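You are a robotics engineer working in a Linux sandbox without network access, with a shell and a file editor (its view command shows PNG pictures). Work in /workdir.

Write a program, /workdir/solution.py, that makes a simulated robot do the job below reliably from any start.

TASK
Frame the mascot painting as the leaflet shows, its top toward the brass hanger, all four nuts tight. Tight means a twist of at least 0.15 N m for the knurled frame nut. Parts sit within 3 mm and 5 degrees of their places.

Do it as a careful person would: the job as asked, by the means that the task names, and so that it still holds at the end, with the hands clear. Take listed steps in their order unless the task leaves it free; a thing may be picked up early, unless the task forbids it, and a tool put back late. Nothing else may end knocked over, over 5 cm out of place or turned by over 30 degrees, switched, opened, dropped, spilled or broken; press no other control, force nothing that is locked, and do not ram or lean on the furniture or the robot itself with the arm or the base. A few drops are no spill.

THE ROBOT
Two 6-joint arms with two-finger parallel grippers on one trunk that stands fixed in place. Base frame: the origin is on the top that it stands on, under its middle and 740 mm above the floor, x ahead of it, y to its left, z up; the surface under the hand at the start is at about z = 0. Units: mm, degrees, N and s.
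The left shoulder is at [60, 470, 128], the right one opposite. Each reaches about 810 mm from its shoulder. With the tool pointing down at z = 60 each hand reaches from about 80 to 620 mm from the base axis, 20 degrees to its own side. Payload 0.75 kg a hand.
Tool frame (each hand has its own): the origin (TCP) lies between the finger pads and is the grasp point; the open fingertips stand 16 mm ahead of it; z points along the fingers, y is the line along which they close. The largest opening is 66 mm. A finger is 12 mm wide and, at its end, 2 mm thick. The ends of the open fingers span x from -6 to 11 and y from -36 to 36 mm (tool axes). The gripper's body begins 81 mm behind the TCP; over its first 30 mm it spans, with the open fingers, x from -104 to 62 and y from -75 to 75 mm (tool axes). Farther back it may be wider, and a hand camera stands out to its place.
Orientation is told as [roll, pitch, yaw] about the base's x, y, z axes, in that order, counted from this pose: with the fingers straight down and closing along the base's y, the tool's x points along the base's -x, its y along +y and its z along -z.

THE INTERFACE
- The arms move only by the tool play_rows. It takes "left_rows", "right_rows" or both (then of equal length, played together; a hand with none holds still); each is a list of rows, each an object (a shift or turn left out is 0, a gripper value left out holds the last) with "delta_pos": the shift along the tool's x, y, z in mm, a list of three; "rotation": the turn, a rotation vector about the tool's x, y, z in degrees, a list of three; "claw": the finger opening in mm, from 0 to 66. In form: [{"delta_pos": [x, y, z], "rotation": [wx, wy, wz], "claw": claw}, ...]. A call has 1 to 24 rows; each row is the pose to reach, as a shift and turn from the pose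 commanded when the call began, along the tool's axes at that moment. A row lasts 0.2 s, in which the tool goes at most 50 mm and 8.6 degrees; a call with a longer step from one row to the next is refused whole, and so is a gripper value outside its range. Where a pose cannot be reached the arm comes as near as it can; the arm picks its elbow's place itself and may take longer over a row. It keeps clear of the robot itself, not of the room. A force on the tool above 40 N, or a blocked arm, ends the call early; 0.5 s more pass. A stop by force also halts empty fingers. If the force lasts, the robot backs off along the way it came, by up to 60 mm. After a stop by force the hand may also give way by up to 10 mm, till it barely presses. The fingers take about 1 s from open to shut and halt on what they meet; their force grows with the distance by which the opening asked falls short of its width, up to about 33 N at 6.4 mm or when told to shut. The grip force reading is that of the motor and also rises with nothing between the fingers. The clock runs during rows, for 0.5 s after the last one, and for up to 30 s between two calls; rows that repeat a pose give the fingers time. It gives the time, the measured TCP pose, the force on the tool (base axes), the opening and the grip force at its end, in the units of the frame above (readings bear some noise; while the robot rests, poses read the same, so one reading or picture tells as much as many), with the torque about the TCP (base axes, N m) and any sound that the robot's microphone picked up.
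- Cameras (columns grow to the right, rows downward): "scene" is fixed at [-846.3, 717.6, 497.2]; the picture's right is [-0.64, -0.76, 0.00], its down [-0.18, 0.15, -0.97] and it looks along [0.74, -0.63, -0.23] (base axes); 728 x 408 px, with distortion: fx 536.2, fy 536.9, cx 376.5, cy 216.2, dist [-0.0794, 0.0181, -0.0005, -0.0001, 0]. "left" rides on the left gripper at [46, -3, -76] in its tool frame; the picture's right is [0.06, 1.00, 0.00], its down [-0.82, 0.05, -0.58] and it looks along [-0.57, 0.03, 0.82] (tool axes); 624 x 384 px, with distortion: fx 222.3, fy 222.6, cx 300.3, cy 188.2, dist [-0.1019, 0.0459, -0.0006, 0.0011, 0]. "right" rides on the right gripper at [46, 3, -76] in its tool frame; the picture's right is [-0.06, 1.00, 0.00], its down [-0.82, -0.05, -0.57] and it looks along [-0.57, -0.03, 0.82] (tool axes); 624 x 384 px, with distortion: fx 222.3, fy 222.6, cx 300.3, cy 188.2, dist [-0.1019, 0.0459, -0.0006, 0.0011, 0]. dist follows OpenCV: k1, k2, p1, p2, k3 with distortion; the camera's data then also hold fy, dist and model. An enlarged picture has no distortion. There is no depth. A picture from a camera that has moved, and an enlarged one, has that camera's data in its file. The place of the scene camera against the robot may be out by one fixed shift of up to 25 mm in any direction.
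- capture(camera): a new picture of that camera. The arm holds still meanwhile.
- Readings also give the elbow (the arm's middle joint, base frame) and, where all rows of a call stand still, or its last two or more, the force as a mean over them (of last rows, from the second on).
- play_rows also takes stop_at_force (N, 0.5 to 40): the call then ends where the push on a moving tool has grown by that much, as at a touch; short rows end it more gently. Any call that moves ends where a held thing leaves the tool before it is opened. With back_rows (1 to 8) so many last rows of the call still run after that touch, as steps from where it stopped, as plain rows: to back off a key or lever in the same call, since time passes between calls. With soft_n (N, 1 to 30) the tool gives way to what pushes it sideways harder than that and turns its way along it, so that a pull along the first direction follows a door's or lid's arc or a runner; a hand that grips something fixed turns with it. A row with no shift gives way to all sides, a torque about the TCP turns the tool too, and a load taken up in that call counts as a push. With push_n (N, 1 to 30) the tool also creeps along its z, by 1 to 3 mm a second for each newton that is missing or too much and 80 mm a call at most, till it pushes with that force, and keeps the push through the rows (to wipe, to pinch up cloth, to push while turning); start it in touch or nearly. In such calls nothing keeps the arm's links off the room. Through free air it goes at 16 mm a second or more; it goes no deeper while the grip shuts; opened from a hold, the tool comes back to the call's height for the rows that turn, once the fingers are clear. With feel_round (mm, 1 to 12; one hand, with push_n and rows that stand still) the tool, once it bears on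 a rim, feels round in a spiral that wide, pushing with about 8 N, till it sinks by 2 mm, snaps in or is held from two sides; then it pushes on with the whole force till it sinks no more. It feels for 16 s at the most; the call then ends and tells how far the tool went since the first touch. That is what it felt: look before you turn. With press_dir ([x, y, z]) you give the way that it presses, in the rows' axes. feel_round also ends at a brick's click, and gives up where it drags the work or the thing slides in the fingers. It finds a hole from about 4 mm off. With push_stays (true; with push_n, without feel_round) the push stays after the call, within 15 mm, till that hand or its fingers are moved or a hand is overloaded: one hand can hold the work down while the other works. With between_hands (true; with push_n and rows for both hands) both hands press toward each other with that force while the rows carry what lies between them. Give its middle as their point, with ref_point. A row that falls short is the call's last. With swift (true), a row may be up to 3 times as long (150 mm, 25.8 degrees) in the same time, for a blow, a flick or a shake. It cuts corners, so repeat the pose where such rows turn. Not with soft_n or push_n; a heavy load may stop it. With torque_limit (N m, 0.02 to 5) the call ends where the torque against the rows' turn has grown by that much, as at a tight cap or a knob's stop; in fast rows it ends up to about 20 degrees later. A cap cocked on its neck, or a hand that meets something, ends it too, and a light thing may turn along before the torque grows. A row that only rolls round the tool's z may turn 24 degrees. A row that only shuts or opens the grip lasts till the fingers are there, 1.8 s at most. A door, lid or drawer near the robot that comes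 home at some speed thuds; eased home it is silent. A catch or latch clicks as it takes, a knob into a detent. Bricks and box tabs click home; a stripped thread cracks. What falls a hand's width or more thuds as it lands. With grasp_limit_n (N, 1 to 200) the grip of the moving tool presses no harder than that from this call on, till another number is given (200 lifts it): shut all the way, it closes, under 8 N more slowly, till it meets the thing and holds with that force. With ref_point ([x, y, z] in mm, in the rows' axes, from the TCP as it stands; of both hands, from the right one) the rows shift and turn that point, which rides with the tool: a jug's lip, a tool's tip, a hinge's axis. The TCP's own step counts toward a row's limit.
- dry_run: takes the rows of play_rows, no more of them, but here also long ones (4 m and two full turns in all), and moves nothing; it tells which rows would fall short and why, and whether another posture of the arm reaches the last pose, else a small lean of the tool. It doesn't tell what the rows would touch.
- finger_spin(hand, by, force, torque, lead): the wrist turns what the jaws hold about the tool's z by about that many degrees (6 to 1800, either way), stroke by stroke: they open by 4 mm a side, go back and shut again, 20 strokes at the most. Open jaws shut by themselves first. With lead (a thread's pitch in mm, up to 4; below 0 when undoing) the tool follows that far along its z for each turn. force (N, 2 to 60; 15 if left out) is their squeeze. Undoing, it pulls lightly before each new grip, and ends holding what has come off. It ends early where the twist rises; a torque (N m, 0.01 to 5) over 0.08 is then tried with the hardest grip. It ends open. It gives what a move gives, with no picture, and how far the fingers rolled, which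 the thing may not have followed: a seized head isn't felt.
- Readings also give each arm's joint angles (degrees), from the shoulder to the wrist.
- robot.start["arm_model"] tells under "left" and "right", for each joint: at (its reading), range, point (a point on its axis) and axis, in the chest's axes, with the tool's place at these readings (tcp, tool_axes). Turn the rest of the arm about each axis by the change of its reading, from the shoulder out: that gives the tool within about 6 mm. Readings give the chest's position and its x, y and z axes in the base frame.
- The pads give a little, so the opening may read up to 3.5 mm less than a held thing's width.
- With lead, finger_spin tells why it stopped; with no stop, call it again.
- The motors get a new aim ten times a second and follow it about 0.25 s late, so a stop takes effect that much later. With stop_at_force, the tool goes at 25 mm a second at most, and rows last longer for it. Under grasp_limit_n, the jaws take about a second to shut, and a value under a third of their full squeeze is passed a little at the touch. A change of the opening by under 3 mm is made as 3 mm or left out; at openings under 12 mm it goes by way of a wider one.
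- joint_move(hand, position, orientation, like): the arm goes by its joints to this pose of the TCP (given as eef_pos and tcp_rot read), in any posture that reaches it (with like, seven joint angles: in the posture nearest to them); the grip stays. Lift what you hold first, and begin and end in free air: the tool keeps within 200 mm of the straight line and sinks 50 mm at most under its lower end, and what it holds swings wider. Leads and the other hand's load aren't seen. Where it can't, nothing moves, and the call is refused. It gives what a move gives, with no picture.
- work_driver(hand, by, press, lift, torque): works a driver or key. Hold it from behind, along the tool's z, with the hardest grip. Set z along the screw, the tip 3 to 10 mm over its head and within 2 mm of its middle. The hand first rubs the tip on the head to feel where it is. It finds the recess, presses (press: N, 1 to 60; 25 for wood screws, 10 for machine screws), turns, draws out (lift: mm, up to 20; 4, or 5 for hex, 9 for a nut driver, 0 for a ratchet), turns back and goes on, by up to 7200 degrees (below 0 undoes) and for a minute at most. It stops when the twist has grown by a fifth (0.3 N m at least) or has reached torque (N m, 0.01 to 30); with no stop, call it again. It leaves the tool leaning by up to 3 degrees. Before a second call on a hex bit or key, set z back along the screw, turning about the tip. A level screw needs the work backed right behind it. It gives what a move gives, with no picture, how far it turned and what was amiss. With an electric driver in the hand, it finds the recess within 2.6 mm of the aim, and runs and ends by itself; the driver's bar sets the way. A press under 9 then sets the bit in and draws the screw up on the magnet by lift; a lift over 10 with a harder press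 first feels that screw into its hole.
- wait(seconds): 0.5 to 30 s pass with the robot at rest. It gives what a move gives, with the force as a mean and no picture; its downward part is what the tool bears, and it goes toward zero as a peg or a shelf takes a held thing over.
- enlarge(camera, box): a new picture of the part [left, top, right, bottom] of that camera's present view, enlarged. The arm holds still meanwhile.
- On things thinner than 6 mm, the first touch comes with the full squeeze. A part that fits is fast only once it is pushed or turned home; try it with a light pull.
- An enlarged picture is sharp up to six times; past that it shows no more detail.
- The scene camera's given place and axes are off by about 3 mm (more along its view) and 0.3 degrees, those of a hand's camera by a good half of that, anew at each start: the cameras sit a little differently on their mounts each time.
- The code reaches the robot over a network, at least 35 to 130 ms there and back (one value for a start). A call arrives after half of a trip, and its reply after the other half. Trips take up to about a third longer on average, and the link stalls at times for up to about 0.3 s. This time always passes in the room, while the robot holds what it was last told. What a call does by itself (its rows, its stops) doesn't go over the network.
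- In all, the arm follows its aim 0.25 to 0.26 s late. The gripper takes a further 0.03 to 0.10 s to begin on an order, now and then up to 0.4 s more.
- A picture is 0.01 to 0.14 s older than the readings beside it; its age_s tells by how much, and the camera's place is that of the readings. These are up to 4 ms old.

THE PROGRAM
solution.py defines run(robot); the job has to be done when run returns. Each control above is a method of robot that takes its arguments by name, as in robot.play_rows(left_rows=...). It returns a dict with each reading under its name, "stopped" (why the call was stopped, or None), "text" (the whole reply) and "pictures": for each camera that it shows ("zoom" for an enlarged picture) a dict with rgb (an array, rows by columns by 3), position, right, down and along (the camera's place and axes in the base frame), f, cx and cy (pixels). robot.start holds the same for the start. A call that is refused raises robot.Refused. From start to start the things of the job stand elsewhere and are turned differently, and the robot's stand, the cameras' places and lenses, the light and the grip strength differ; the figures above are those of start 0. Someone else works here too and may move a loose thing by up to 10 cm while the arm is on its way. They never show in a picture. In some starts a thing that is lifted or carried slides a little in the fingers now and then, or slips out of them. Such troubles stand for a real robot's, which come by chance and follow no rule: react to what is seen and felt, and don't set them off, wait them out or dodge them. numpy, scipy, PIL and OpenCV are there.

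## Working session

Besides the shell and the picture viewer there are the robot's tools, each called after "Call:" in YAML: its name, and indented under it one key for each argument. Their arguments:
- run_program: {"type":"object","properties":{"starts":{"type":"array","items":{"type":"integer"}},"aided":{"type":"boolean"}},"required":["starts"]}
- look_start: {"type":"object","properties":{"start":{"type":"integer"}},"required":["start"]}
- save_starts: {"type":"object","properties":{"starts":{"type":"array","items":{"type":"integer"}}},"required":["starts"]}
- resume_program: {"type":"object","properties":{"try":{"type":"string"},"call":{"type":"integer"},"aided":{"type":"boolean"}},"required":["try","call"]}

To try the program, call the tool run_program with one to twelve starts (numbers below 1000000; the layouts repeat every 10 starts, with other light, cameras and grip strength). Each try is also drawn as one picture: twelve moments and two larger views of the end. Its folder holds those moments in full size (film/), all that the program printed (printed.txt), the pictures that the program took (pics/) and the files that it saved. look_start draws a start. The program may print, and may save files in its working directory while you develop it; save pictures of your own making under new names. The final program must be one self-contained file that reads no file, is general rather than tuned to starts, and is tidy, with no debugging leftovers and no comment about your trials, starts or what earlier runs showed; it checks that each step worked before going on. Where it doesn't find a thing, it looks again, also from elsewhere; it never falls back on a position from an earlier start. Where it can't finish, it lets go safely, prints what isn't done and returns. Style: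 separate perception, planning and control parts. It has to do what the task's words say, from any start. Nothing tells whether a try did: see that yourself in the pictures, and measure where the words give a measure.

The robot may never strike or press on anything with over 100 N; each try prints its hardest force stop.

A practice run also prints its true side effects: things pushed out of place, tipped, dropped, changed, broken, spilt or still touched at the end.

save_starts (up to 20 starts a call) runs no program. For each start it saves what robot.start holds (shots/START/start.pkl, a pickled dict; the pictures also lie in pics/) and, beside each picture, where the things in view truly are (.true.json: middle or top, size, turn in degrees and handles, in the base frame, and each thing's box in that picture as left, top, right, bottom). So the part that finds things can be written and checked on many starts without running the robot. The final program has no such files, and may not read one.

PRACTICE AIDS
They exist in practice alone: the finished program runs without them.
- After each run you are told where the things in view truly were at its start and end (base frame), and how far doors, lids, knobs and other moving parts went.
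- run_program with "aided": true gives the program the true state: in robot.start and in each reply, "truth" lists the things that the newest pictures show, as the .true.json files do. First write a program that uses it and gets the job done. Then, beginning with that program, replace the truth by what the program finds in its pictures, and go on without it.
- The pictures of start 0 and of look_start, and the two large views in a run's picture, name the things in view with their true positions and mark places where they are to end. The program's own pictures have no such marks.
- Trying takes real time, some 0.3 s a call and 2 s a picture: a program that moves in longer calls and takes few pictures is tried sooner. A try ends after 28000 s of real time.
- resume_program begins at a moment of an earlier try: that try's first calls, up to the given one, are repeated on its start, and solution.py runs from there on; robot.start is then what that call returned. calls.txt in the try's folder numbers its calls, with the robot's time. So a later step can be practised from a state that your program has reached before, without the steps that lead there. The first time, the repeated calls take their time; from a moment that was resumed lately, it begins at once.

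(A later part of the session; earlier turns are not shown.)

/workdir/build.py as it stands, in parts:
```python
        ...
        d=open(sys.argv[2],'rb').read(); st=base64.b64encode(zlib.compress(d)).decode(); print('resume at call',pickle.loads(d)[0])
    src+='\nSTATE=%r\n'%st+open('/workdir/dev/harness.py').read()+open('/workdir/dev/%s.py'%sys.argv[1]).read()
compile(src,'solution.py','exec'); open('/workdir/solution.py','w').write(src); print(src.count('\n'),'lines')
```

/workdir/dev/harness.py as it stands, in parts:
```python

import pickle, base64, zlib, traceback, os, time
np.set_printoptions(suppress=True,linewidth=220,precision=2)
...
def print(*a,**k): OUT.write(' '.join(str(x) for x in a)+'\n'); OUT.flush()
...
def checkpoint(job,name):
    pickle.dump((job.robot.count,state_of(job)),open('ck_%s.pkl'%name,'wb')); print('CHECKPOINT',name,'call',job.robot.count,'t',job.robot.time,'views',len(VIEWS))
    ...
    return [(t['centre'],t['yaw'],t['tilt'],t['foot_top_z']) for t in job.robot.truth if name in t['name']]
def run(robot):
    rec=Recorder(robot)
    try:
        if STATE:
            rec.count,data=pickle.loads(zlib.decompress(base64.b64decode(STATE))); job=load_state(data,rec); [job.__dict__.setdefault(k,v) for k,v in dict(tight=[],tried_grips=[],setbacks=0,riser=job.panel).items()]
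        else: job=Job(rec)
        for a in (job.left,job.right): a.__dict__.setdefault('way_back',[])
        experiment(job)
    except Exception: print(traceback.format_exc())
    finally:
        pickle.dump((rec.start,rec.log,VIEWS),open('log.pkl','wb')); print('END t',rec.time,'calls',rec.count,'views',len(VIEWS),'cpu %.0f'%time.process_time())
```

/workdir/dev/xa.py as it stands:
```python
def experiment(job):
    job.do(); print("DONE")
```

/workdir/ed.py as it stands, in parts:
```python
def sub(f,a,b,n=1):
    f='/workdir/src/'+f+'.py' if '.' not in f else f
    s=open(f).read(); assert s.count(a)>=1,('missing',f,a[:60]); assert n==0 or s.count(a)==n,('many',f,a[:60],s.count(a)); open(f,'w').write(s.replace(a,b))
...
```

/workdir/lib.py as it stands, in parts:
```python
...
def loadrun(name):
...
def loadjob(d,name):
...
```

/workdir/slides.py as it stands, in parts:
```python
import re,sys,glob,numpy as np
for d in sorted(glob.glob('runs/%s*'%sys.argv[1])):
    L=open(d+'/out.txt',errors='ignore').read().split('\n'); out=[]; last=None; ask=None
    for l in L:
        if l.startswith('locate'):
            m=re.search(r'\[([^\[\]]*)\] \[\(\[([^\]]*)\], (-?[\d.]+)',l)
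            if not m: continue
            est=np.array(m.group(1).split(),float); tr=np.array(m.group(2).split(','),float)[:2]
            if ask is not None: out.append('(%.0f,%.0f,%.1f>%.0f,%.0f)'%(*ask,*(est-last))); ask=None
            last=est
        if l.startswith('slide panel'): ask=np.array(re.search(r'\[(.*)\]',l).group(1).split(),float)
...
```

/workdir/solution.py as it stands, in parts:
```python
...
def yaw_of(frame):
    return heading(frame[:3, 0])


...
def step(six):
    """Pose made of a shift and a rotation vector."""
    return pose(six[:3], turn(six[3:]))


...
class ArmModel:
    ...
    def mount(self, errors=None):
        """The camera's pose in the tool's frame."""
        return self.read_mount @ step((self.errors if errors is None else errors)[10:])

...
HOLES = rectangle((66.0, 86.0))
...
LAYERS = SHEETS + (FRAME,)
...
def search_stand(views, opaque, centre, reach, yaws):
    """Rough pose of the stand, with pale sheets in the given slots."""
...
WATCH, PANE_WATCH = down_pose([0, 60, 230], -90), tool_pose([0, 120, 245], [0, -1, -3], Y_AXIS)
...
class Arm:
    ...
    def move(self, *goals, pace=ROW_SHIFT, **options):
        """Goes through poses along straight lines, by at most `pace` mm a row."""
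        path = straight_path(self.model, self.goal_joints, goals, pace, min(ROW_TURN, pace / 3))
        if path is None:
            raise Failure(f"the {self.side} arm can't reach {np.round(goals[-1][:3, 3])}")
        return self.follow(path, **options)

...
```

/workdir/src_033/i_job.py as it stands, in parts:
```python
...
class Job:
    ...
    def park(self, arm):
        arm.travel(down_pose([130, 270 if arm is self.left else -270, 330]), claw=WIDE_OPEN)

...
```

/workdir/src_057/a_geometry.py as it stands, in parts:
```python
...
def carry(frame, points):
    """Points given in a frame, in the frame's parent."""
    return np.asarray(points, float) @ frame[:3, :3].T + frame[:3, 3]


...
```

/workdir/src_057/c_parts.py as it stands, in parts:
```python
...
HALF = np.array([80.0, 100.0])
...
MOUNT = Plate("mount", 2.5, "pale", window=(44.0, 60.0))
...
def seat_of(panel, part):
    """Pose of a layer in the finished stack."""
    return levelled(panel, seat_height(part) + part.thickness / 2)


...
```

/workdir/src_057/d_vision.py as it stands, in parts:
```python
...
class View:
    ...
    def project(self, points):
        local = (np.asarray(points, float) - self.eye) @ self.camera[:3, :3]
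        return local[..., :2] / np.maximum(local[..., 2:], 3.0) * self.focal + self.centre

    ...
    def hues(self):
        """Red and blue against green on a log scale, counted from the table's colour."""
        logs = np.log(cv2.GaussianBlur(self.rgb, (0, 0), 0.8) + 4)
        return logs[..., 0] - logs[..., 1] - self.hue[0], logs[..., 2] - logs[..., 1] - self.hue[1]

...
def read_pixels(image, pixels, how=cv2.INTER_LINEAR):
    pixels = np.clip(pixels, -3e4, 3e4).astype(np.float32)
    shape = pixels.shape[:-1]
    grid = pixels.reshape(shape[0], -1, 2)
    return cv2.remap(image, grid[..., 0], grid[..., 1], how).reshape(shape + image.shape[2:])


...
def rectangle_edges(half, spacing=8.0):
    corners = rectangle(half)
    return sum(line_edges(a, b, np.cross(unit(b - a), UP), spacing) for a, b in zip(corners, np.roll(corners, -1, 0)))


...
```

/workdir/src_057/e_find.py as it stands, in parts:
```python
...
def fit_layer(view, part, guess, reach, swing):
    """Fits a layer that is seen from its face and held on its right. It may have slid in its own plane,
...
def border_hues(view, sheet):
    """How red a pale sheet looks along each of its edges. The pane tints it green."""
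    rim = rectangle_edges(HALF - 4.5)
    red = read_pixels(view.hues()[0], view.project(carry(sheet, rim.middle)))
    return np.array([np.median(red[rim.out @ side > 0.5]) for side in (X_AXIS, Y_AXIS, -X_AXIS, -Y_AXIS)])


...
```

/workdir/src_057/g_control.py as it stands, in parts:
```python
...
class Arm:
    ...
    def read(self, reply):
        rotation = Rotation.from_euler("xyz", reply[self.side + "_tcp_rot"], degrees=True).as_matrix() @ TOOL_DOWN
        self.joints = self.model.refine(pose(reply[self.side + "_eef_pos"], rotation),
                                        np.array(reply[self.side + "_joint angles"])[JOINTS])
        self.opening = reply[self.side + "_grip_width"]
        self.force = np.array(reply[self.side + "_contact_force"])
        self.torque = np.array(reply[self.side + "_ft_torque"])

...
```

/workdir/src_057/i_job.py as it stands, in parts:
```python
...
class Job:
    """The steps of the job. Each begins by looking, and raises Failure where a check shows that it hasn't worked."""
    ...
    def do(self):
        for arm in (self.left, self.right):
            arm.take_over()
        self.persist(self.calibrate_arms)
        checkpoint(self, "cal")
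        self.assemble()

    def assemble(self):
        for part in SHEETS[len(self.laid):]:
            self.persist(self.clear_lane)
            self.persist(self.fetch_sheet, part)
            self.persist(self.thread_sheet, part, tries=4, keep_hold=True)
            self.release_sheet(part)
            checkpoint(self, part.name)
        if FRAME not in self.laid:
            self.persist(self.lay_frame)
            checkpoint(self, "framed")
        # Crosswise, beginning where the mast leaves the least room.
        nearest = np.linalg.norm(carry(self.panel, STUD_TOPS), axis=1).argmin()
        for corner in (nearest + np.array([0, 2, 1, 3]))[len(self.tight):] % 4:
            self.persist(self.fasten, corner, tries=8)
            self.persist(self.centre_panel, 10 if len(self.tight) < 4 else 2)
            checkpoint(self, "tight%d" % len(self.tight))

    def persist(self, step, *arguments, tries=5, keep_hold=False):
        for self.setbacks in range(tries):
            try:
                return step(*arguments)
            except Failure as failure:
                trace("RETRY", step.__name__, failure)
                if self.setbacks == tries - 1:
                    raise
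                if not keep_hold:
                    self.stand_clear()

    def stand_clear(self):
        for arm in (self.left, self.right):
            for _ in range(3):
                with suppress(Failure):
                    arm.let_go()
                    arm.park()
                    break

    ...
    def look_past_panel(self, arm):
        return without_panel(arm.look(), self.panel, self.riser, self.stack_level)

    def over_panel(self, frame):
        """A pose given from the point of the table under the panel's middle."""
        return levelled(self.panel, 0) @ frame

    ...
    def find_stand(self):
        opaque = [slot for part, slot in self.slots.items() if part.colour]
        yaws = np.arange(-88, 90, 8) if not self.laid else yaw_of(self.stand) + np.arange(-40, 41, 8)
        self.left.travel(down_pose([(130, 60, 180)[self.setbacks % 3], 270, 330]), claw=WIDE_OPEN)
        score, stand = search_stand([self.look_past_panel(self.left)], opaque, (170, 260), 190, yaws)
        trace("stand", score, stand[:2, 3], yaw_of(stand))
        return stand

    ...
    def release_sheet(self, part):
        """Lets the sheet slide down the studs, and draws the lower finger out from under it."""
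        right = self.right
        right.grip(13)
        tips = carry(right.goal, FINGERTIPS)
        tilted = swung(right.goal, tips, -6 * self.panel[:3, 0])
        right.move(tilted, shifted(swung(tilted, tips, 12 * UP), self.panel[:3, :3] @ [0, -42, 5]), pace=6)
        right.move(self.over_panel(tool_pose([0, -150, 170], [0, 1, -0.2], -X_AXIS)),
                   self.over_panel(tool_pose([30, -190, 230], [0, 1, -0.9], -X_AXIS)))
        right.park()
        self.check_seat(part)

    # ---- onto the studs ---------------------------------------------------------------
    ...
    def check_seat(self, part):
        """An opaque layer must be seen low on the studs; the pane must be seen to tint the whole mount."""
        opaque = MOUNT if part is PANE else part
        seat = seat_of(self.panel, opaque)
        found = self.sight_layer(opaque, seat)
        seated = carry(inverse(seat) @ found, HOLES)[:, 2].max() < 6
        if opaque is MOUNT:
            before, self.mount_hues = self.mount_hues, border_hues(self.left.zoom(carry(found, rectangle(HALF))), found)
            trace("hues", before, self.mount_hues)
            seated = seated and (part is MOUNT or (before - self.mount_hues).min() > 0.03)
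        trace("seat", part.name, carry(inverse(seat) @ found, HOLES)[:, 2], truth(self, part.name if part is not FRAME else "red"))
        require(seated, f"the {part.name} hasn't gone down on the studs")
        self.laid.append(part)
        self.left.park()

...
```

```bash
cd /workdir && cat > hue1.py <<'E'
exec(open('lib.py').read())
def trace(*a): pass
for d in sorted(glob.glob('runs/050_*'))[:12]+sorted(glob.glob('runs/057_*'))[:4]:
    L=open(d+'/out.txt',errors='ignore').read().split('\n')
    nums=[]
    for i,l in enumerate(L):
        if l.startswith('seat mount') or l.startswith('seat pane'):
            nums.append(int([k for k in L[:i] if k.startswith('layer')][-1].split()[1]))
    if len(nums)<2: continue
    st,log,V=loadrun(d[5:]); job=loadjob(d,'mount'); H=[]
    for n in nums:
        v=V[n]; f=fit_layer(v,MOUNT,seat_of(job.panel,MOUNT),8,4).frame
        rim=rectangle_edges(HALF-4.5); px=v.project(carry(f,rim.middle))
        H.append(np.r_[border_hues(v,f),np.median(read_pixels(v.hues()[1],px)),np.log(np.median(read_pixels(v.rgb,px),0))])
    print(d[5:],(1000*(H[0]-H[1])).round(), np.exp(H[0][5:]).round())
E
python3 hue1.py; cat src/f_plan.py
```

```text
050_start104 [33. 28. 26. 28. 10. 80. 57. 66.] [198. 207. 191.]
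050_start112 [ 33.  32.  27.  27.  11.   9. -16.  -2.] [214. 194. 163.]
050_start114 [32. 29. 20. 27. 12. 74. 42. 60.] [208. 191. 162.]
050_start115 [ 34.  29.  28.  25.   8. 102.  79.  88.] [198. 183. 154.]
050_start116 [ 34.  31.  32.  25.  13. -23. -56. -43.] [239. 220. 187.]
050_start117 [ 38.  30.  27.  29.   9.  -5. -32. -21.] [227. 219. 195.]
050_start118 [ -1.   1.  -0.  -2.  12. -27. -23. -13.] [207. 194. 171.]
050_start119 [ 33.  26.  26.  28.  11. 135. 102. 114.] [224. 216. 192.]
050_start120 [31. 28. 29. 31. 12. 97. 69. 80.] [226. 211. 184.]
050_start121 [31. 27. 21. 28. 11. 36.  6. 19.] [214. 205. 183.]
050_start128 [65. 53. 50. 55. 14. 60. -0. 21.] [204. 196. 173.]
057_start122 [42. 27. 22. 25. 15. 33.  4. 21.] [179. 169. 143.]
057_start124 [39. 24. 12. 25.  9. 68. 39. 54.] [223. 207. 177.]
057_start125 [39. 21. 16. 27.  9. 75. 48. 57.] [226. 214. 185.]
# ======================================================================================
# Planning
# ======================================================================================

WRIST_LENGTH = 200.0
FINGERTIPS = np.array([0, 0, 16.0])
PADS = np.array([2.5, 0, 0])
# Grips, as the tool's pose in the part's frame.
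TOP_GRIP = tool_pose([HALF[0] - 12, 0, 0], -X_AXIS, Y_AXIS)
SIDE_GRIP = tool_pose([0, 12 - HALF[1], 0], Y_AXIS, -X_AXIS)
FRAME_GRIPS = [flat_pose([0, 0, 0], bar) @ down_pose([along, FRAME_BAR / 2 - HALF[0 if bar % 180 else 1], 11], flip)
               for along, flip, bar in product((0, -30, 30), (0, 180), (0, 90, -90, 180))]
FRAME_GRIP = FRAME_GRIPS[0]
FRAME_OPENING, NUT_OPENING = 46.0, 30.0
FRAME_SHAPE = np.vstack([rectangle(HALF), rectangle_edges(HALF, 14).middle, rectangle_edges(FRAME.window, 14).middle])
# Height of the tool while it turns a nut: the fingertips stay just off the frame.
TURNING_LEVEL = STACK_TOP + 2.5 + FINGERTIPS[2]
# Where a nut is set down on the pane, in the panel's frame.
NUT_REST = np.array([-15, -10, seat_height(FRAME) - PANEL_MIDDLE])
# Where the tool stands, counted from a stud's top, so that its camera sees the stud past a held nut.
STUD_SIGHT = pose([-17, 0, -40])
# From where the left camera watches a layer go onto the studs, counted from the table under the panel.
# The pane is watched from farther left, so that its edge shows against the mount.
WATCH, PANE_WATCH = down_pose([0, 60, 230], -90), tool_pose([0, 120, 245], [0, -1, -3], Y_AXIS)
# Pose of a sheet while it goes from the left hand to the right one.
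MEETING = tool_pose([200, 0, 305], -X_AXIS, [0, 1, 1])
# Poses, counted from the table under the panel, from which the hands look at it for calibration.
RIGHT_SIGHTS = [down_pose([-40, -35, 230]), down_pose([0, -60, 180], 90), down_pose([40, -40, 220], 170),
                down_pose([0, -190, 250], 90, -25), tool_pose([-20, -130, 190], [0, 1, -0.6], -X_AXIS),
                tool_pose([-30, -130, 140], [0, 1, -0.15], -X_AXIS), tool_pose([-10, -130, 230], [0, 1, -0.9], -X_AXIS)]
LEFT_SIGHTS = [down_pose([-45, 40, 240]), down_pose([0, 50, 230], -90), down_pose([40, 40, 230], -170),
               down_pose([50, 130, 290], -115, -20), tool_pose([0, 110, 286], [0, -1, -2], -X_AXIS)]


def straight_path(model, joints, goals, shift, angle):
    """Joint readings along straight lines through the goals, in steps of at most `shift` and `angle`;
    None where the arm can't follow."""
    path, first = [], model.true_pose(joints)
    for last in goals:
        way, swing = last[:3, 3] - first[:3, 3], turn_of(last[:3, :3] @ first[:3, :3].T)
        count = int(np.ceil(max(np.linalg.norm(way) / shift, np.linalg.norm(swing) / angle, 1e-3)))
        for part in np.arange(1, count + 1) / count:
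            reached = model.joints_for(pose(first[:3, 3] + part * way, turn(part * swing) @ first[:3, :3]), joints)
            if reached is None or np.abs(reached - joints).max() > 45:
                return None
            joints = reached
            path.append(joints)
        first = last
    return path


def joint_path(model, first, last, shift, angle):
    """Joint readings on a straight line between two postures, in steps that the tool can make in a row."""
    fine = [model.read_pose(joints) for joints in np.linspace(first, last, 13)]
    steps = np.array([step_between(a, b) for a, b in zip(fine, fine[1:])])
    count = 12 * max(np.linalg.norm(steps[:, :3], axis=1).max() / shift, np.linalg.norm(steps[:, 3:], axis=1).max() / angle)
    return list(np.linspace(first, last, int(count) + 2)[1:])


def free_path(model, first, last, shift, angle):
    """The same, but swinging wide where the hand would come close to the robot's mast."""
    def clearance(path):
        return Room().clearance([model.true_pose(joints) for joints in path], NUT_OPENING)

    def wide(joints):
        tool = model.true_pose(joints)
        goal = shifted(tool, max(190 - tool[0, 3], 0) * X_AXIS + 20 * UP)
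        return [joints] + (straight_path(model, joints, [goal], shift, angle) or [])

    direct = joint_path(model, first, last, shift, angle)
    if clearance(direct) > min(25, clearance([first, last]) - 1):
        return direct
    out, back = wide(first), wide(last)
    return max(direct, out + joint_path(model, out[-1], back[-1], shift, angle) + back[::-1], key=clearance)


def posture_for(model, goal):
    """Joint readings for a tool that points more or less down, or None."""
    reach = carry(goal, [0, 0, -WRIST_LENGTH]) - model.points[1]
    swing = np.degrees(np.arctan2(reach[1], reach[0]) - np.arctan2(-model.axes[1][0], model.axes[1][1]))
    seed = np.array([(model.rest[0] + swing * model.axes[0][2] + 180) % 360 - 180, 10, 100, 0, 70, 0])
    tool, _, axes = model.chain(seed)
    seed[5] = np.degrees(np.arctan2(np.cross(tool[:3, 0], goal[:3, 0]) @ axes[5], tool[:3, 0] @ goal[:3, 0]))
    found = model.solve(goal, seed)
    return None if found is None else model.joints_for(goal, (found + 180) % 360 - 180)


def upright_posture(model, place):
    """Joint readings for a tool that points straight down, with its camera on the arm's own side."""
    joints = posture_for(model, down_pose(place, -90 * np.sign(model.points[0, 1])))
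    require(joints is not None, f"{np.round(place)} is out of reach")
    return joints


def reaches_well(model, place):
    """Whether an upright tool gets to a place with the elbow still well bent."""
    with suppress(Failure):
        return upright_posture(model, place)[2] > 25
    return False


@cache
def hand_pieces(opening):
    """Points all over each convex piece of the hand, in the tool's frame: fingers, rail, camera, housing and wrist."""
    finger = []
    for z in np.r_[16:-46:-5, -55, -70]:
        wide = np.interp(z, [-70, -55, -45, 16], [20, 28, 28, 6])
        thick = np.interp(z, [-45, -24, 16], [27, 21, 2])
        finger.append(PADS + lattice(np.linspace(-wide, wide, 2 + int(wide / 3.5)), opening / 2 + np.array([0, thick]), z))
    return [np.vstack(finger), np.vstack(finger) * [1, -1, 1],
            lattice([-22, 0, 22], np.linspace(-75, 75, 9), [-76, -101]), lattice([45, 62], [-12, 12], [-74, -90]),
            lattice([-104, -85, -65, -45], [-25, 0, 25], [-95, -118, -140]),
            lattice([-32, 0, 32], [-32, 0, 32], [-130, -160, -190, -225])]


class Room:
    """Obstacles: upright boxes and rods. The robot's own mast and the feet of its arms are always there."""

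    def __init__(self, table=None):
        self.table, self.boxes = table, []
        self.rods = [([0, 0, 0], [0, 0, 35], 47), ([0, 0, 35], [0, 0, 90], 35), ([0, 0, 100], [-75, 0, 600], 22)]
        for y in (-470, 470):
            self.rods.append(([60, y, 0], [60, y, 110], 62))
            for yaw in (0, 45, 90, 135):
                self.add_box(flat_pose([60, y, 0], yaw), (102, 43), 0, 14)

    def add_box(self, frame, half, low, high):
        self.boxes.append((inverse(flat_pose(np.r_[frame[:2, 3], (low + high) / 2], yaw_of(frame))), np.r_[half, (high - low) / 2]))

    def add_frame(self, frame, low, high):
        for sign, axis in product((-1, 1), np.eye(2)):
            half = np.where(axis, FRAME_BAR / 2, HALF)
            self.add_box(frame @ pose(np.r_[sign * (HALF - half), 0]), half, low, high)

    def add_panel(self, panel, riser, top):
        """The panel on its riser, with its hanger, its studs and a rim as high as the stack."""
        bottom = PANEL_TOP - PANEL.thickness
        self.add_box(riser, RISER_HALF, 0, bottom)
        self.add_box(panel, HALF, bottom, PANEL_TOP)
        self.add_box(panel @ pose([HALF[0] + 14, 0, 0]), (14, 14), bottom, PANEL_TOP)
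        self.add_frame(panel, bottom, top)
        for stud in carry(panel, STUD_TOPS):
            self.rods.append((stud - 8 * UP, stud - 2 * UP, NUT_RADIUS))

    def add_nuts(self, places):
        for place in places:
            self.rods.append((place - UP, place + UP, NUT_RADIUS + 1))

    def gaps(self, points):
        """How far each point is from the nearest obstacle; below 0 inside one."""
        gaps = [] if self.table is None else [self.table.gaps(points)]
        for frame, half in self.boxes:
            beyond = np.abs(carry(frame, points)) - half
            gaps.append(np.linalg.norm(np.maximum(beyond, 0), axis=-1) + np.minimum(beyond.max(-1), 0))
        for first, last, radius in self.rods:
            way, offset = np.subtract(last, first), points - np.asarray(first)
            gaps.append(np.linalg.norm(offset - np.clip(offset @ way / (way @ way), 0, 1)[..., None] * way, axis=-1) - radius)
        return np.min(gaps, axis=0)

    def clearance(self, tools, opening):
        hand = np.vstack(hand_pieces(opening))
        return self.gaps(np.vstack([carry(tool, hand) for tool in tools])).min()


def backed(tool, distance):
    """The tool drawn back along its own axis."""
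    return tool @ pose([0, 0, -distance])


def over_studs(panel, part, gap, tilt):
    """Pose of a layer whose holes on the left are `gap` above the studs' tops, its right side raised by `tilt`."""
    far = HOLES[:, 1].max()
    return panel @ pose([0, far, STUD_TOP - PANEL_MIDDLE + gap], turn([-tilt, 0, 0])) @ pose([0, -far, part.thickness / 2])


def beside_studs(panel, part):
    """Pose of a layer that waits above the panel, with the two studs on the left in sight."""
    return over_studs(panel, part, 14, 2) @ pose([0, -45, 0])


def stud_misses(panel, part, layer):
    """Where the lower mouth of each hole of a layer is, counted from the top of its stud."""
    return carry(inverse(panel) @ layer, HOLES - part.thickness / 2 * UP) - STUD_TOPS


def rail_lane(panel):
    """The patch of table that the hand's rail comes down on when it lays a sheet, as an obstacle."""
    return panel @ pose([0, SIDE_GRIP[1, 3] - 88, 0]), (28, 19), 0, 20


def in_lane(panel, points):
    lane, half = rail_lane(panel)[:2]
    return (np.abs(carry(inverse(lane), points))[..., :2] < half).all(-1).any()


def frame_approach(grip):
    return [backed(grip, height) for height in (130, 60, 30, 0)]


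def has_room(model, room, grip):
    """Whether the hand can come down on a bar of the frame."""
    return (np.linalg.norm((grip[:3, 3] - model.points[0])[:2]) > 175 and room.clearance(frame_approach(grip), FRAME_OPENING) > 4
            and posture_for(model, grip) is not None)


def can_lift(model, room, frame, margin):
    """Whether the lying frame can be taken by its right bar and lifted past the panel."""
    return (room.gaps(carry(levelled(frame, PANEL_MIDDLE), FRAME_SHAPE)).min() > 8 + margin
            and all(has_room(model, room, shifted(frame, offset) @ FRAME_GRIP) for offset in circle(margin, 4)))


def can_slide(room, frame, goal):
    points = np.linspace(carry(frame, FRAME_SHAPE), carry(goal, FRAME_SHAPE), 10)
    return room.gaps(points).min() > min(room.gaps(points[0]).min() - 1, 4)


def frame_shifts(model, room, frame, lane):
    """Yields a grip in the lying frame and a pose to slide it to, from which it can be lifted.
    If it has to leave a lane, any other free place will do after those."""
    fenced = deepcopy(room)
    if lane:
        fenced.add_box(*lane)
    goals = [flat_pose(place, yaw) for yaw in (yaw_of(frame), 0, 10)
             for place in free_places(fenced, carry(flat_pose([0, 0, 0], yaw), FRAME_SHAPE), frame[:3, 3], 8)[:200]]
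    goals.sort(key=lambda goal: np.linalg.norm(step_between(frame, goal)))
    goals = [goal for goal in goals if can_slide(room, frame, goal)] or goals
    grips = [grip for grip in FRAME_GRIPS if has_room(model, room, frame @ grip)]
    for goal in chain((goal for goal in goals if can_lift(model, room, goal, 6)), goals if lane else []):
        yield from islice(((grip, goal) for grip in grips if has_room(model, room, goal @ grip)), 3)


def stack_grip(panel):
    """The tool on the right bar of the seated frame."""
    return shifted(seat_of(panel, FRAME), 2.5 * UP) @ FRAME_GRIP


def drift_between(first, second):
    """How far the studs of the panel move from one pose to another."""
    return np.linalg.norm(carry(first, HOLES) - carry(second, HOLES), axis=1).max()


def stack_shifts(riser, nut):
    """Yields poses of the panel on its riser that leave more room round a nut."""
    for distance, side in product((20, 32), (0, -30, 30)):
        yield shifted(riser, distance * turn(side * UP) @ unit((riser[:3, 3] - nut) * [1, 1, 0]))


def fingertip_level(tool):
    return carry(tool, PADS + FINGERTIPS + rectangle((6, NUT_OPENING / 2)))[:, 2].min()


def nut_grip(yaw, tilt, slant=0, aside=0, height=NUT_HEIGHT / 2):
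    """The tool, counted from the middle of a nut that is `height` above the ground, with its pads on the knurl and its
    fingertips off the ground. It leans by `tilt` about the line of closing and by `slant` across that."""
    tool = down_pose([0, 0, 0], yaw, tilt) @ pose(rotation=turn(slant * X_AXIS)) @ pose([aside, 0, 6] - PADS - FINGERTIPS)
    return shifted(tool, max(1.5 - height - fingertip_level(tool), 0) * UP)


def righting(nut, grip):
    """The turn about the line of closing that brings a fallen nut upright, or from its head onto its rim,
    as a rotation vector. It is nought where the hand would have to lean too far."""
    for sign in (1, -1):
        vector = sign * min(angle_between(nut[:3, 2], UP), 90) * grip[:3, 1]
        if (turn(vector) @ nut[:3, 2])[2] > nut[2, 2] + 0.25 and angle_between(turn(vector) @ grip[:3, 2], -UP) < 50:
            return vector
    return np.zeros(3)


def nut_approach(grip):
    """The way down to a grip on a nut."""
    back = backed(grip, 70)
    return [shifted(back, max(150 - back[2, 3], 35) * UP), shifted(back, 30 * UP), back, backed(grip, 30), backed(grip, 12), grip]


def nut_grips(model, room, nut):
    """Yields grips with which the hand can get at a nut: first those that can right it, and the upright and roomy ones."""
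    body, options, place = np.vstack(hand_pieces(NUT_OPENING)[2:]), [], nut[:3, 3]
    kinds = [(tilt, 0, 0) for tilt in (0, 20, -20, 33, -35, 43, -46, -56)] + list(product([0], (-18, 18), (-3, 3)))
    yaws = range(-180, 180, 10) if abs(nut[2, 2]) > 0.9 else (heading(nut[:3, 2]), heading(-nut[:3, 2]))
    for (tilt, slant, aside), yaw in product(kinds, yaws):
        way = nut_approach(shifted(nut_grip(yaw, tilt, slant, aside, resting_height(nut)), place))
        if carry(way[-1], body)[:, 2].min() > 5 and room.clearance(way[-1:], NUT_OPENING) > 1:
            gap = room.clearance(way, NUT_OPENING)
            if gap > 1:
                merit = 12 * righting(nut, way[-1]).any() + min(gap, 9)
                options.append((merit - 4 * bool(tilt) - abs(tilt) / 25 - abs(slant) / 2 - abs(yaw) / 180, way))
    for _, way in sorted(options, key=lambda option: -option[0]):
        joints = posture_for(model, way[0])
        if joints is not None and abs(joints[5]) < 160 and straight_path(model, joints, way[2:], 40, 10):
            yield shifted(way[-1], -place)


def nut_rests(model, place, nut, grip):
    """Yields poses of a held nut and of the tool for setting it down at a place, as upright as the grip lets it be,
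    with the hand on its arm's side."""
    righted = pose(rotation=turn(righting(nut, grip)))
    nut, grip = righted @ pose(rotation=nut[:3, :3]), righted @ grip
    lean = grip[:3, 2] if grip[2, 2] > -0.99 else -grip[:3, 0]
    height = max(resting_height(nut) - 1, -fingertip_level(grip))
    for aside in (0, 20, -20, 40):
        spot = flat_pose(place + height * UP, (aside - 90) * np.sign(model.points[0, 1]) - heading(lean))
        joints = posture_for(model, spot @ grip)
        if joints is not None and abs(joints[5]) < 170:
            yield spot @ nut, spot @ grip


def free_places(room, shape, near, margin):
    """Places at which the points of `shape` lie clear of all obstacles, the nearest first."""
    offsets = lattice(np.arange(-240, 241, 8), np.arange(-240, 241, 8), 0)
    places = near + offsets[np.argsort(np.linalg.norm(offsets, axis=1))]
    return places[room.gaps(places[:, None] + shape).min(1) > margin]


def roll_range(model, joints):
    """The widest stretch over which the last joint can turn with the hand clear of the robot's mast."""
    room, runs = Room(), [[]]
    for roll in range(-170, 171, 10):
        if room.clearance([model.true_pose(model.rolled(joints, roll))], NUT_OPENING) > 2:
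            runs[-1].append(roll)
        else:
            runs.append([])
    run = max(runs, key=len)[1:-1]
    require(len(run) > 7, "there is no room to turn a nut")
    return run[0], run[-1]
```

```bash
cd /workdir && cat ed.py && cat src/g_control.py && sed -n 1,36p src/a_geometry.py && grep -n "^def \|^    def \|^class " src/a_geometry.py src/b_kinematics.py | cut -d: -f3 | tr '\n' ';' | tr -s ' '
```

```text
def sub(f,a,b,n=1):
    f='/workdir/src/'+f+'.py' if '.' not in f else f
    s=open(f).read(); assert s.count(a)>=1,('missing',f,a[:60]); assert n==0 or s.count(a)==n,('many',f,a[:60],s.count(a)); open(f,'w').write(s.replace(a,b))
def between(f,a,b,new):
    f='/workdir/src/'+f+'.py' if '.' not in f else f
    s=open(f).read(); i=s.index(a); j=len(s) if b is None else s.index(b,i); open(f,'w').write(s[:i]+new+s[j:])
def add(f,new):
    f='/workdir/src/'+f+'.py'; s=open(f).read().rstrip('\n')+'\n'; open(f,'w').write(s+new.rstrip('\n')+'\n\n\n')
# ======================================================================================
# Control: one arm
# ======================================================================================

ROW_SHIFT, ROW_TURN, CALL_ROWS = 38.0, 6.5, 24
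WIDE_OPEN, FREE_AIR = 66.0, 190.0
# How far each joint lags before friction lets it go; the signs keep a shake of all joints small at the tool.
STICK = np.array([0.4, 0.8, -0.65, 0.45, 0.35, 0.5])
DRAG = np.array([0.3, 0.65, 0.55, 0.15, 0.2, 0.33])
SAG = np.array([0.16, 0.2, 0.8, 0.3])


class Arm:
    """Moves one arm. Poses are true ones, as far as its model knows."""

    def __init__(self, robot, side):
        self.robot, self.side = robot, side
        self.model = ArmModel(robot.start, side)
        self.partner = None
        self.hue = TABLE_HUE
        self.lead = np.zeros(6)
        self.way_back = []
        self.read(robot.start)
        self.goal_joints = self.joints
        self.command = self.command_for(self.joints)

    @property
    def tool(self):
        return self.model.true_pose(self.joints)

    @property
    def goal(self):
        return self.model.true_pose(self.goal_joints)

    @property
    def roll_angle(self):
        return self.model.clockwise * self.joints[5]

    def read(self, reply):
        rotation = Rotation.from_euler("xyz", reply[self.side + "_tcp_rot"], degrees=True).as_matrix() @ TOOL_DOWN
        self.joints = self.model.refine(pose(reply[self.side + "_eef_pos"], rotation),
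                                        np.array(reply[self.side + "_joint angles"])[JOINTS])
        self.opening = reply[self.side + "_grip_width"]
        self.force = np.array(reply[self.side + "_contact_force"])
        self.torque = np.array(reply[self.side + "_ft_torque"])

    def ask(self, control, **arguments):
        try:
            return getattr(self.robot, control)(**arguments)
        except self.robot.Refused as refusal:
            raise Failure(f"{control} was refused: {refusal}") from refusal

    def call(self, control, **arguments):
        reply = self.ask(control, **arguments)
        self.read(reply)
        self.partner.read(reply)
        return reply

    def command_for(self, joints):
        """The pose to ask for so that the soft joints come to rest at these readings."""
        return self.model.read_pose(joints + self.lead - np.r_[0, SAG * self.model.weight_torques(joints), 0])

    def take_over(self):
        """Goes on from where a stop has left the arm."""
        self.goal_joints, self.command = self.joints, self.command_for(self.joints)
        angles = Rotation.from_matrix(self.command[:3, :3] @ TOOL_DOWN).as_euler("xyz", degrees=True)
        with suppress(Failure):
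            self.call("joint_move", hand=self.side, position=self.command[:3, 3].tolist(), orientation=angles.tolist(),
                      like=np.insert(self.joints, 2, 0.0).tolist())

    def rows_for(self, path, claw=None):
        steps = [step_between(self.command, self.command_for(joints)).tolist() for joints in path]
        fingers = {} if claw is None else {"claw": float(claw)}
        return {self.side + "_rows": [dict(delta_pos=six[:3], rotation=six[3:], **fingers) for six in steps]}

    def play(self, path, claw=None, **options):
        """Plays joint readings, one a row. True if a torque limit has ended that."""
        for first in range(0, len(path), CALL_ROWS):
            part = path[first:first + CALL_ROWS]
            reply = self.call("play_rows", **self.rows_for(part, claw), **options)
            self.goal_joints, self.command = part[-1], self.command_for(part[-1])
            if reply["stopped"] or "out of reach" in reply["text"]:
                trace("STOP", self.tool[:3, 3], reply["stopped"], [line for line in reply["text"].split("\n") if "out of reach" in line])
                self.take_over()
                why = reply["stopped"] or "out of reach"
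                if "torque grew" in why:
                    return True
                if "left the tool" in why:
                    self.way_back = []
                raise Failure(f"the {self.side} arm was stopped: {why}")
        return False

    def can_reach(self, way, claw, spare=6):
        """Whether the robot would let the hand go down through poses, with room to spare round the last two."""
        goals = way + [shifted(goal, offset) for goal in way[-2:] for offset in circle(spare, 6)]
        path = [posture_for(self.model, goal) for goal in goals]
        with suppress(Failure):
            require(all(joints is not None for joints in path), "no posture reaches that far")
            rolling = np.linspace(self.goal_joints, np.r_[self.goal_joints[:5], path[0][5]], 4)[1:]
            return "fall short" not in self.ask("dry_run", **self.rows_for([*rolling, *path], claw))["text"]
        return False

    def follow(self, path, **options):
        """Plays a path with each joint asked ahead by its drag, and leaves the joints slack at the end."""
        last, lean, pushed = self.goal_joints, np.zeros(6), []
        for joints in path:
            lean = np.clip(lean + (joints - last) / 0.2, -1, 1)
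            pushed.append(joints + lean * DRAG)
            last = joints
        return self.play(pushed + [pushed[-1], last], **options)

    def move(self, *goals, pace=ROW_SHIFT, **options):
        """Goes through poses along straight lines, by at most `pace` mm a row."""
        path = straight_path(self.model, self.goal_joints, goals, pace, min(ROW_TURN, pace / 3))
        if path is None:
            raise Failure(f"the {self.side} arm can't reach {np.round(goals[-1][:3, 3])}")
        return self.follow(path, **options)

    def travel(self, goal, **options):
        """Goes by the joints, through free air, to a pose that points more or less down."""
        joints = posture_for(self.model, goal)
        if joints is None:
            raise Failure(f"the {self.side} arm can't reach {np.round(goal[:3, 3])}")
        return self.follow(free_path(self.model, self.goal_joints, joints, ROW_SHIFT, ROW_TURN), **options)

    def settle(self, within):
        """Shakes the joints free of friction and learns their lag, till the tool is that near to its goal."""
        goal = self.goal_joints
        for gain in (0.8, 0.5):
            self.play([goal + STICK * size * (-1) ** k for k, size in enumerate(np.linspace(2.0, 0.6, 8))] + [goal])
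            self.lead = self.lead + gain * (goal - self.joints)
            if np.linalg.norm((self.tool - self.goal)[:3, 3]) < within:
                break

    def centre(self, points, within, tries=12):
        """Nudges the joints toward their goal till points of the tool stand that near to theirs, seen from above."""
        goal = self.goal_joints
        for attempt in range(tries):
            miss = carry(self.tool, points) - carry(self.goal, points)
            if np.linalg.norm(miss * [1, 1, 0.3], axis=-1).max() < within * (1 + attempt / tries):
                return True
            error = goal - self.joints
            self.lead = np.clip(self.lead + 0.4 * error, -1.5, 1.5)
            push = 0.7 * DRAG * np.clip(error / 0.25, -1, 1)
            self.play([goal + push, goal + push, goal])
        return False

    def raised(self, joints, point, height):
        """The joints with a point of the tool raised by the shoulder alone."""
        return joints + np.eye(6)[1] * height / self.model.slope(joints, point)[2, 1]

    def poise(self, contact, points, gap, within):
        """Goes to where lower() by `gap` will bring the tool to the contact pose."""
        joints = self.model.joints_for(contact, self.goal_joints)
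        if joints is None:
            raise Failure(f"the {self.side} arm can't reach {np.round(contact[:3, 3])}")
        self.move(self.model.true_pose(self.raised(joints, np.mean(points, 0), gap)), pace=10)
        return self.centre(points, within)

    def lower(self, point, drop, pace=1.5):
        """Lowers a point of the tool by the shoulder alone, so that friction keeps the other joints where
        they are. What stops it early is pressed with about a newton for each millimetre that is missing."""
        first = self.goal_joints
        return self.follow(list(np.linspace(first, self.raised(first, point, -drop), 2 + int(abs(drop) / pace))[1:]))

    def stir(self, radius):
        """Goes twice round a small level circle, and back to its middle."""
        ring = circle(radius, 8)
        self.move(*(shifted(self.goal, offset) for offset in np.vstack([ring, 0.6 * ring, np.zeros(3)])))

    def roll(self, angle, pace=23.0, **options):
        """Turns the last joint alone, to the given angle."""
        first, last = self.goal_joints, self.model.rolled(self.goal_joints, angle)
        return self.play(list(np.linspace(first, last, 2 + int(abs(last[5] - first[5]) / pace))[1:]), **options)

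    def swing(self, point, angle, pace, **options):
        """Turns the upright hand clockwise about a point of the tool, by `pace` degrees a row."""
        axis = carry(self.goal, point)
        return self.move(*(swung(self.goal, axis, -part * UP) for part in np.arange(pace, angle, pace)), **options)

    def twist(self, point, angle):
        """The same by one small step. Gives the torque that stands against it then."""
        joints = self.model.joints_for(swung(self.goal, carry(self.goal, point), -angle * UP), self.goal_joints)
        require(joints is not None, f"the {self.side} wrist can't turn any further")
        self.play([joints])
        return self.torque[2]

    def grip(self, claw):
        self.call("play_rows", **{self.side + "_rows": [{"claw": float(claw)}]})
        if claw:
            self.way_back = []
        return self.opening

    def withdraw(self):
        """Draws the hand back along its fingers, and up into free air."""
        if self.goal[2, 3] < FREE_AIR - 5:
            back = backed(self.goal, 45)
            self.move(back, shifted(back, max(FREE_AIR - back[2, 3], 0) * UP), pace=18)

    def let_go(self):
        """Sets what the hand carries down where it was taken, opens and withdraws."""
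        with suppress(Failure):
            if self.way_back and self.opening > 1:
                self.move(shifted(self.goal, max(self.way_back[0][2, 3] - self.goal[2, 3], 0) * UP), pace=10)
                if self.way_back[0][2, 2] < -0.5:
                    self.travel(self.way_back[0])
                self.move(*self.way_back, pace=8)
        if self.opening < WIDE_OPEN - 20:
            self.grip(max(self.opening + 8, NUT_OPENING))
        self.withdraw()

    def park(self):
        place = down_pose([130, 270 * np.sign(self.model.points[0, 1]), 330])
        if self.opening < WIDE_OPEN - 3 or np.abs(step_between(self.goal, place)).max() > 12:
            self.travel(place, claw=WIDE_OPEN)

    def view_of(self, picture):
        joints = self.model.refine(camera_pose(picture) @ inverse(self.model.read_mount), self.joints)
        view = View(picture, self.model.true_pose(joints) @ self.model.mount(), self.hue, self.model.mount(), self.opening)
        view.joints = joints
        for piece in hand_pieces(self.partner.opening):
            if view.depth(carry(self.partner.tool, piece)).min() > 20:
                view.hide(carry(self.partner.tool, piece))
        return view

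    def look(self):
        return self.view_of(self.ask("capture", camera=self.side)["pictures"][self.side])

    def zoom(self, points):
        """An enlarged picture that takes in the given points."""
        lens = self.model.lens
        local = carry(inverse(self.tool @ self.model.mount()), points)
        pixels = cv2.projectPoints(local, np.zeros(3), np.zeros(3), lens["matrix"], lens["dist"])[0][:, 0]
        size = np.minimum(np.max(np.ptp(pixels, axis=0) / lens["size"]), 1) * lens["size"]
        corner = np.clip((pixels.min(0) + pixels.max(0) - size) / 2, 0, lens["size"] - size)
        window = np.round(np.r_[corner, corner + size]).astype(int).tolist()
        return self.view_of(self.ask("enlarge", camera=self.side, box=window)["pictures"]["zoom"])


"""Frames the mascot painting: painting, mount, pane and frame go over the four studs of the back
panel in the leaflet's order, and the four knurled nuts are screwed down on them.

Units are mm, degrees, N and s. A pose is a 4 x 4 matrix in the base frame.
"""
from contextlib import suppress
from copy import deepcopy
from functools import cache
from itertools import chain, islice, product

import cv2
import numpy as np
from scipy.ndimage import gaussian_filter1d
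from scipy.optimize import least_squares
from scipy.spatial.transform import Rotation

# ======================================================================================
# Geometry
# ======================================================================================

X_AXIS, Y_AXIS, UP = np.eye(3)
TOOL_DOWN = np.diag([-1.0, 1.0, -1.0])


class Failure(Exception):
    """A step of the job can't be done."""


def require(condition, complaint):
    if not condition:
        raise Failure(complaint)


def unit(v):
    v = np.asarray(v, float)
    return v / np.maximum(np.linalg.norm(v, axis=-1, keepdims=True), 1e-12)
class Failure(Exception);def require(condition, complaint);def unit(v);def turn(vector);def turn_of(matrix);def pose(place=(0, 0, 0), rotation=None);def flat_pose(place, yaw);def heading(vector);def yaw_of(frame);def levelled(frame, height);def angle_between(a, b);def inverse(frame);def carry(frame, points);def shifted(frame, shift);def swung(frame, point, vector);def step(six);def step_between(first, second);def tool_pose(place, pointing, side);def down_pose(place, yaw=0.0, pitch=0.0);def rectangle(half, z=0.0);def box(half, low, high);def lattice(xs, ys, zs);def around(point, radius);class ArmModel; def __init__(self, start, side); def chain(self, joints); def read_pose(self, joints); def rolled(self, joints, roll); def solve(self, goal, near); def refine(self, tool, joints); def weight_torques(self, joints); def joint_errors(self, joints, errors=None, torques=None); def true_pose(self, joints, errors=None, torques=None); def slope(self, joints, point); def mount(self, errors=None); def joints_for(self, goal, near);def camera_pose(picture);
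```

```bash
cd /workdir && cat > e1.py <<'E'
from ed import *
sub('i_job','''            seated = seated and (part is MOUNT or (before - self.mount_hues).min() > 0.03)''','''            seated = seated and (part is MOUNT or np.sum(before - self.mount_hues > 0.008) >= 3)''')
sub('i_job','''the pane must be seen to tint the whole mount."""''','''the pane must be seen to tint the mount."""''')
sub('i_job','''        right.park()
        self.check_seat(part)''','''        right.park()
        self.left.move(self.over_panel(WATCH))
        self.check_seat(part)''')
sub('i_job','''        score, stand = search_stand([self.look_past_panel(self.left)], opaque, (170, 260), 190, yaws)
        trace("stand", score, stand[:2, 3], yaw_of(stand))
        return stand''','''        return search_stand([self.look_past_panel(self.left)], opaque, (170, 260), 190, yaws)[1]''')
sub('i_job','''            except Failure as failure:
                trace("RETRY", step.__name__, failure)''','''            except Failure:
                trace("RETRY", step.__name__, sys.exc_info()[1])''')
sub('dev/harness.py','import pickle, base64','import sys, pickle, base64')
sub('i_job','''            checkpoint(self, "tight%d" % len(self.tight))
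''','''            checkpoint(self, "tight%d" % len(self.tight))

    def undone(self):
        left_over = [f"the {part.name} isn't on the studs" for part in LAYERS if part not in self.laid]
        if len(self.tight) < len(HOLES):
            left_over.append(f"{len(HOLES) - len(self.tight)} of the nuts aren't tight")
        return ", ".join(left_over) or "the framed painting isn't back in its place"
''')
open('src/j_run.py','w').write('''def run(robot):
    job = Job(robot)
    try:
        job.do()
    except Failure as failure:
        print(f"Stopped, because {failure}. Not done: {job.undone()}.")
    else:
        print("The painting is framed and all four nuts are tight.")
    finally:
        job.stand_clear()
''')
open('dev/xa.py','w').write('''def experiment(job):
    try: job.do(); print("DONE")
    finally: job.stand_clear()
''')
sub('build.py','''compile(src''','''else:
    import re
    src=''.join(l for l in src.splitlines(True) if not re.match(r'\\s*(trace|show|checkpoint)\\(',l) and '# DEV' not in l)
    src=re.sub(r'\\n{4,}','\\n\\n\\n',src)
    assert not re.search(r'\\b(trace|show|checkpoint|truth|pickle|sys)\\b|\\.number',src), re.findall(r'.*\\b(?:trace|show|checkpoint|truth|sys)\\b.*',src)
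compile(src''')
sub('g_control','''_contact_force"])''','''_contact_force"])  # DEV''')
E
python3 e1.py; tail -c 200 src/i_job.py | cat -A | tail -4; cat > lint.py <<'E'
import ast,re,collections
s=open('/workdir/solution.py').read(); t=ast.parse(s)
words=collections.Counter(n.id if isinstance(n,ast.Name) else n.attr for n in ast.walk(t) if isinstance(n,(ast.Name,ast.Attribute)) and isinstance(n.ctx,ast.Load))
for n in ast.walk(t):
    if isinstance(n,(ast.FunctionDef,ast.ClassDef)) and not words[n.name] and not n.name.startswith('__') and n.name!='run': print('unused def',n.name)
    if isinstance(n,ast.Attribute) and isinstance(n.ctx,ast.Store) and not words[n.attr]: print('unused attr',n.attr)
    if isinstance(n,(ast.Import,ast.ImportFrom)):
        for a in n.names:
            if not words[a.asname or a.name]: print('unused import',a.name)
    if isinstance(n,ast.FunctionDef):
        ld={m.id for m in ast.walk(n) if isinstance(m,ast.Name) and isinstance(m.ctx,ast.Load)}
        for v in {m.id for m in ast.walk(n) if isinstance(m,ast.Name) and isinstance(m.ctx,ast.Store)}|{a.arg for a in n.args.args}:
            if v not in ld and v not in('_','self'): print('unused var',n.name,v)
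for n in t.body:
    if isinstance(n,ast.Assign):
        for m in ast.walk(n.targets[0]):
            if isinstance(m,ast.Name) and not words[m.id]: print('unused const',m.id)
import builtins
st={m.id for m in ast.walk(t) if isinstance(m,ast.Name) and isinstance(m.ctx,ast.Store)}|{n.name for n in ast.walk(t) if isinstance(n,(ast.FunctionDef,ast.ClassDef,ast.ExceptHandler))}|{n.arg for n in ast.walk(t) if isinstance(n,ast.arg)}|{a.asname or a.name for n in ast.walk(t) if isinstance(n,(ast.Import,ast.ImportFrom)) for a in n.names}
print('undefined',{m.id for m in ast.walk(t) if isinstance(m,ast.Name)}-st-set(dir(builtins)))
print('long lines',[(i+1,len(l)) for i,l in enumerate(s.split('\n')) if len(l)>140])
E
python3 build.py && python3 lint.py; python3 build.py xa
```

```text
        arm.withdraw()$
        arm.park()$
$
$
2247 lines
undefined set()
long lines [(1763, 144), (2048, 144)]
2353 lines
```

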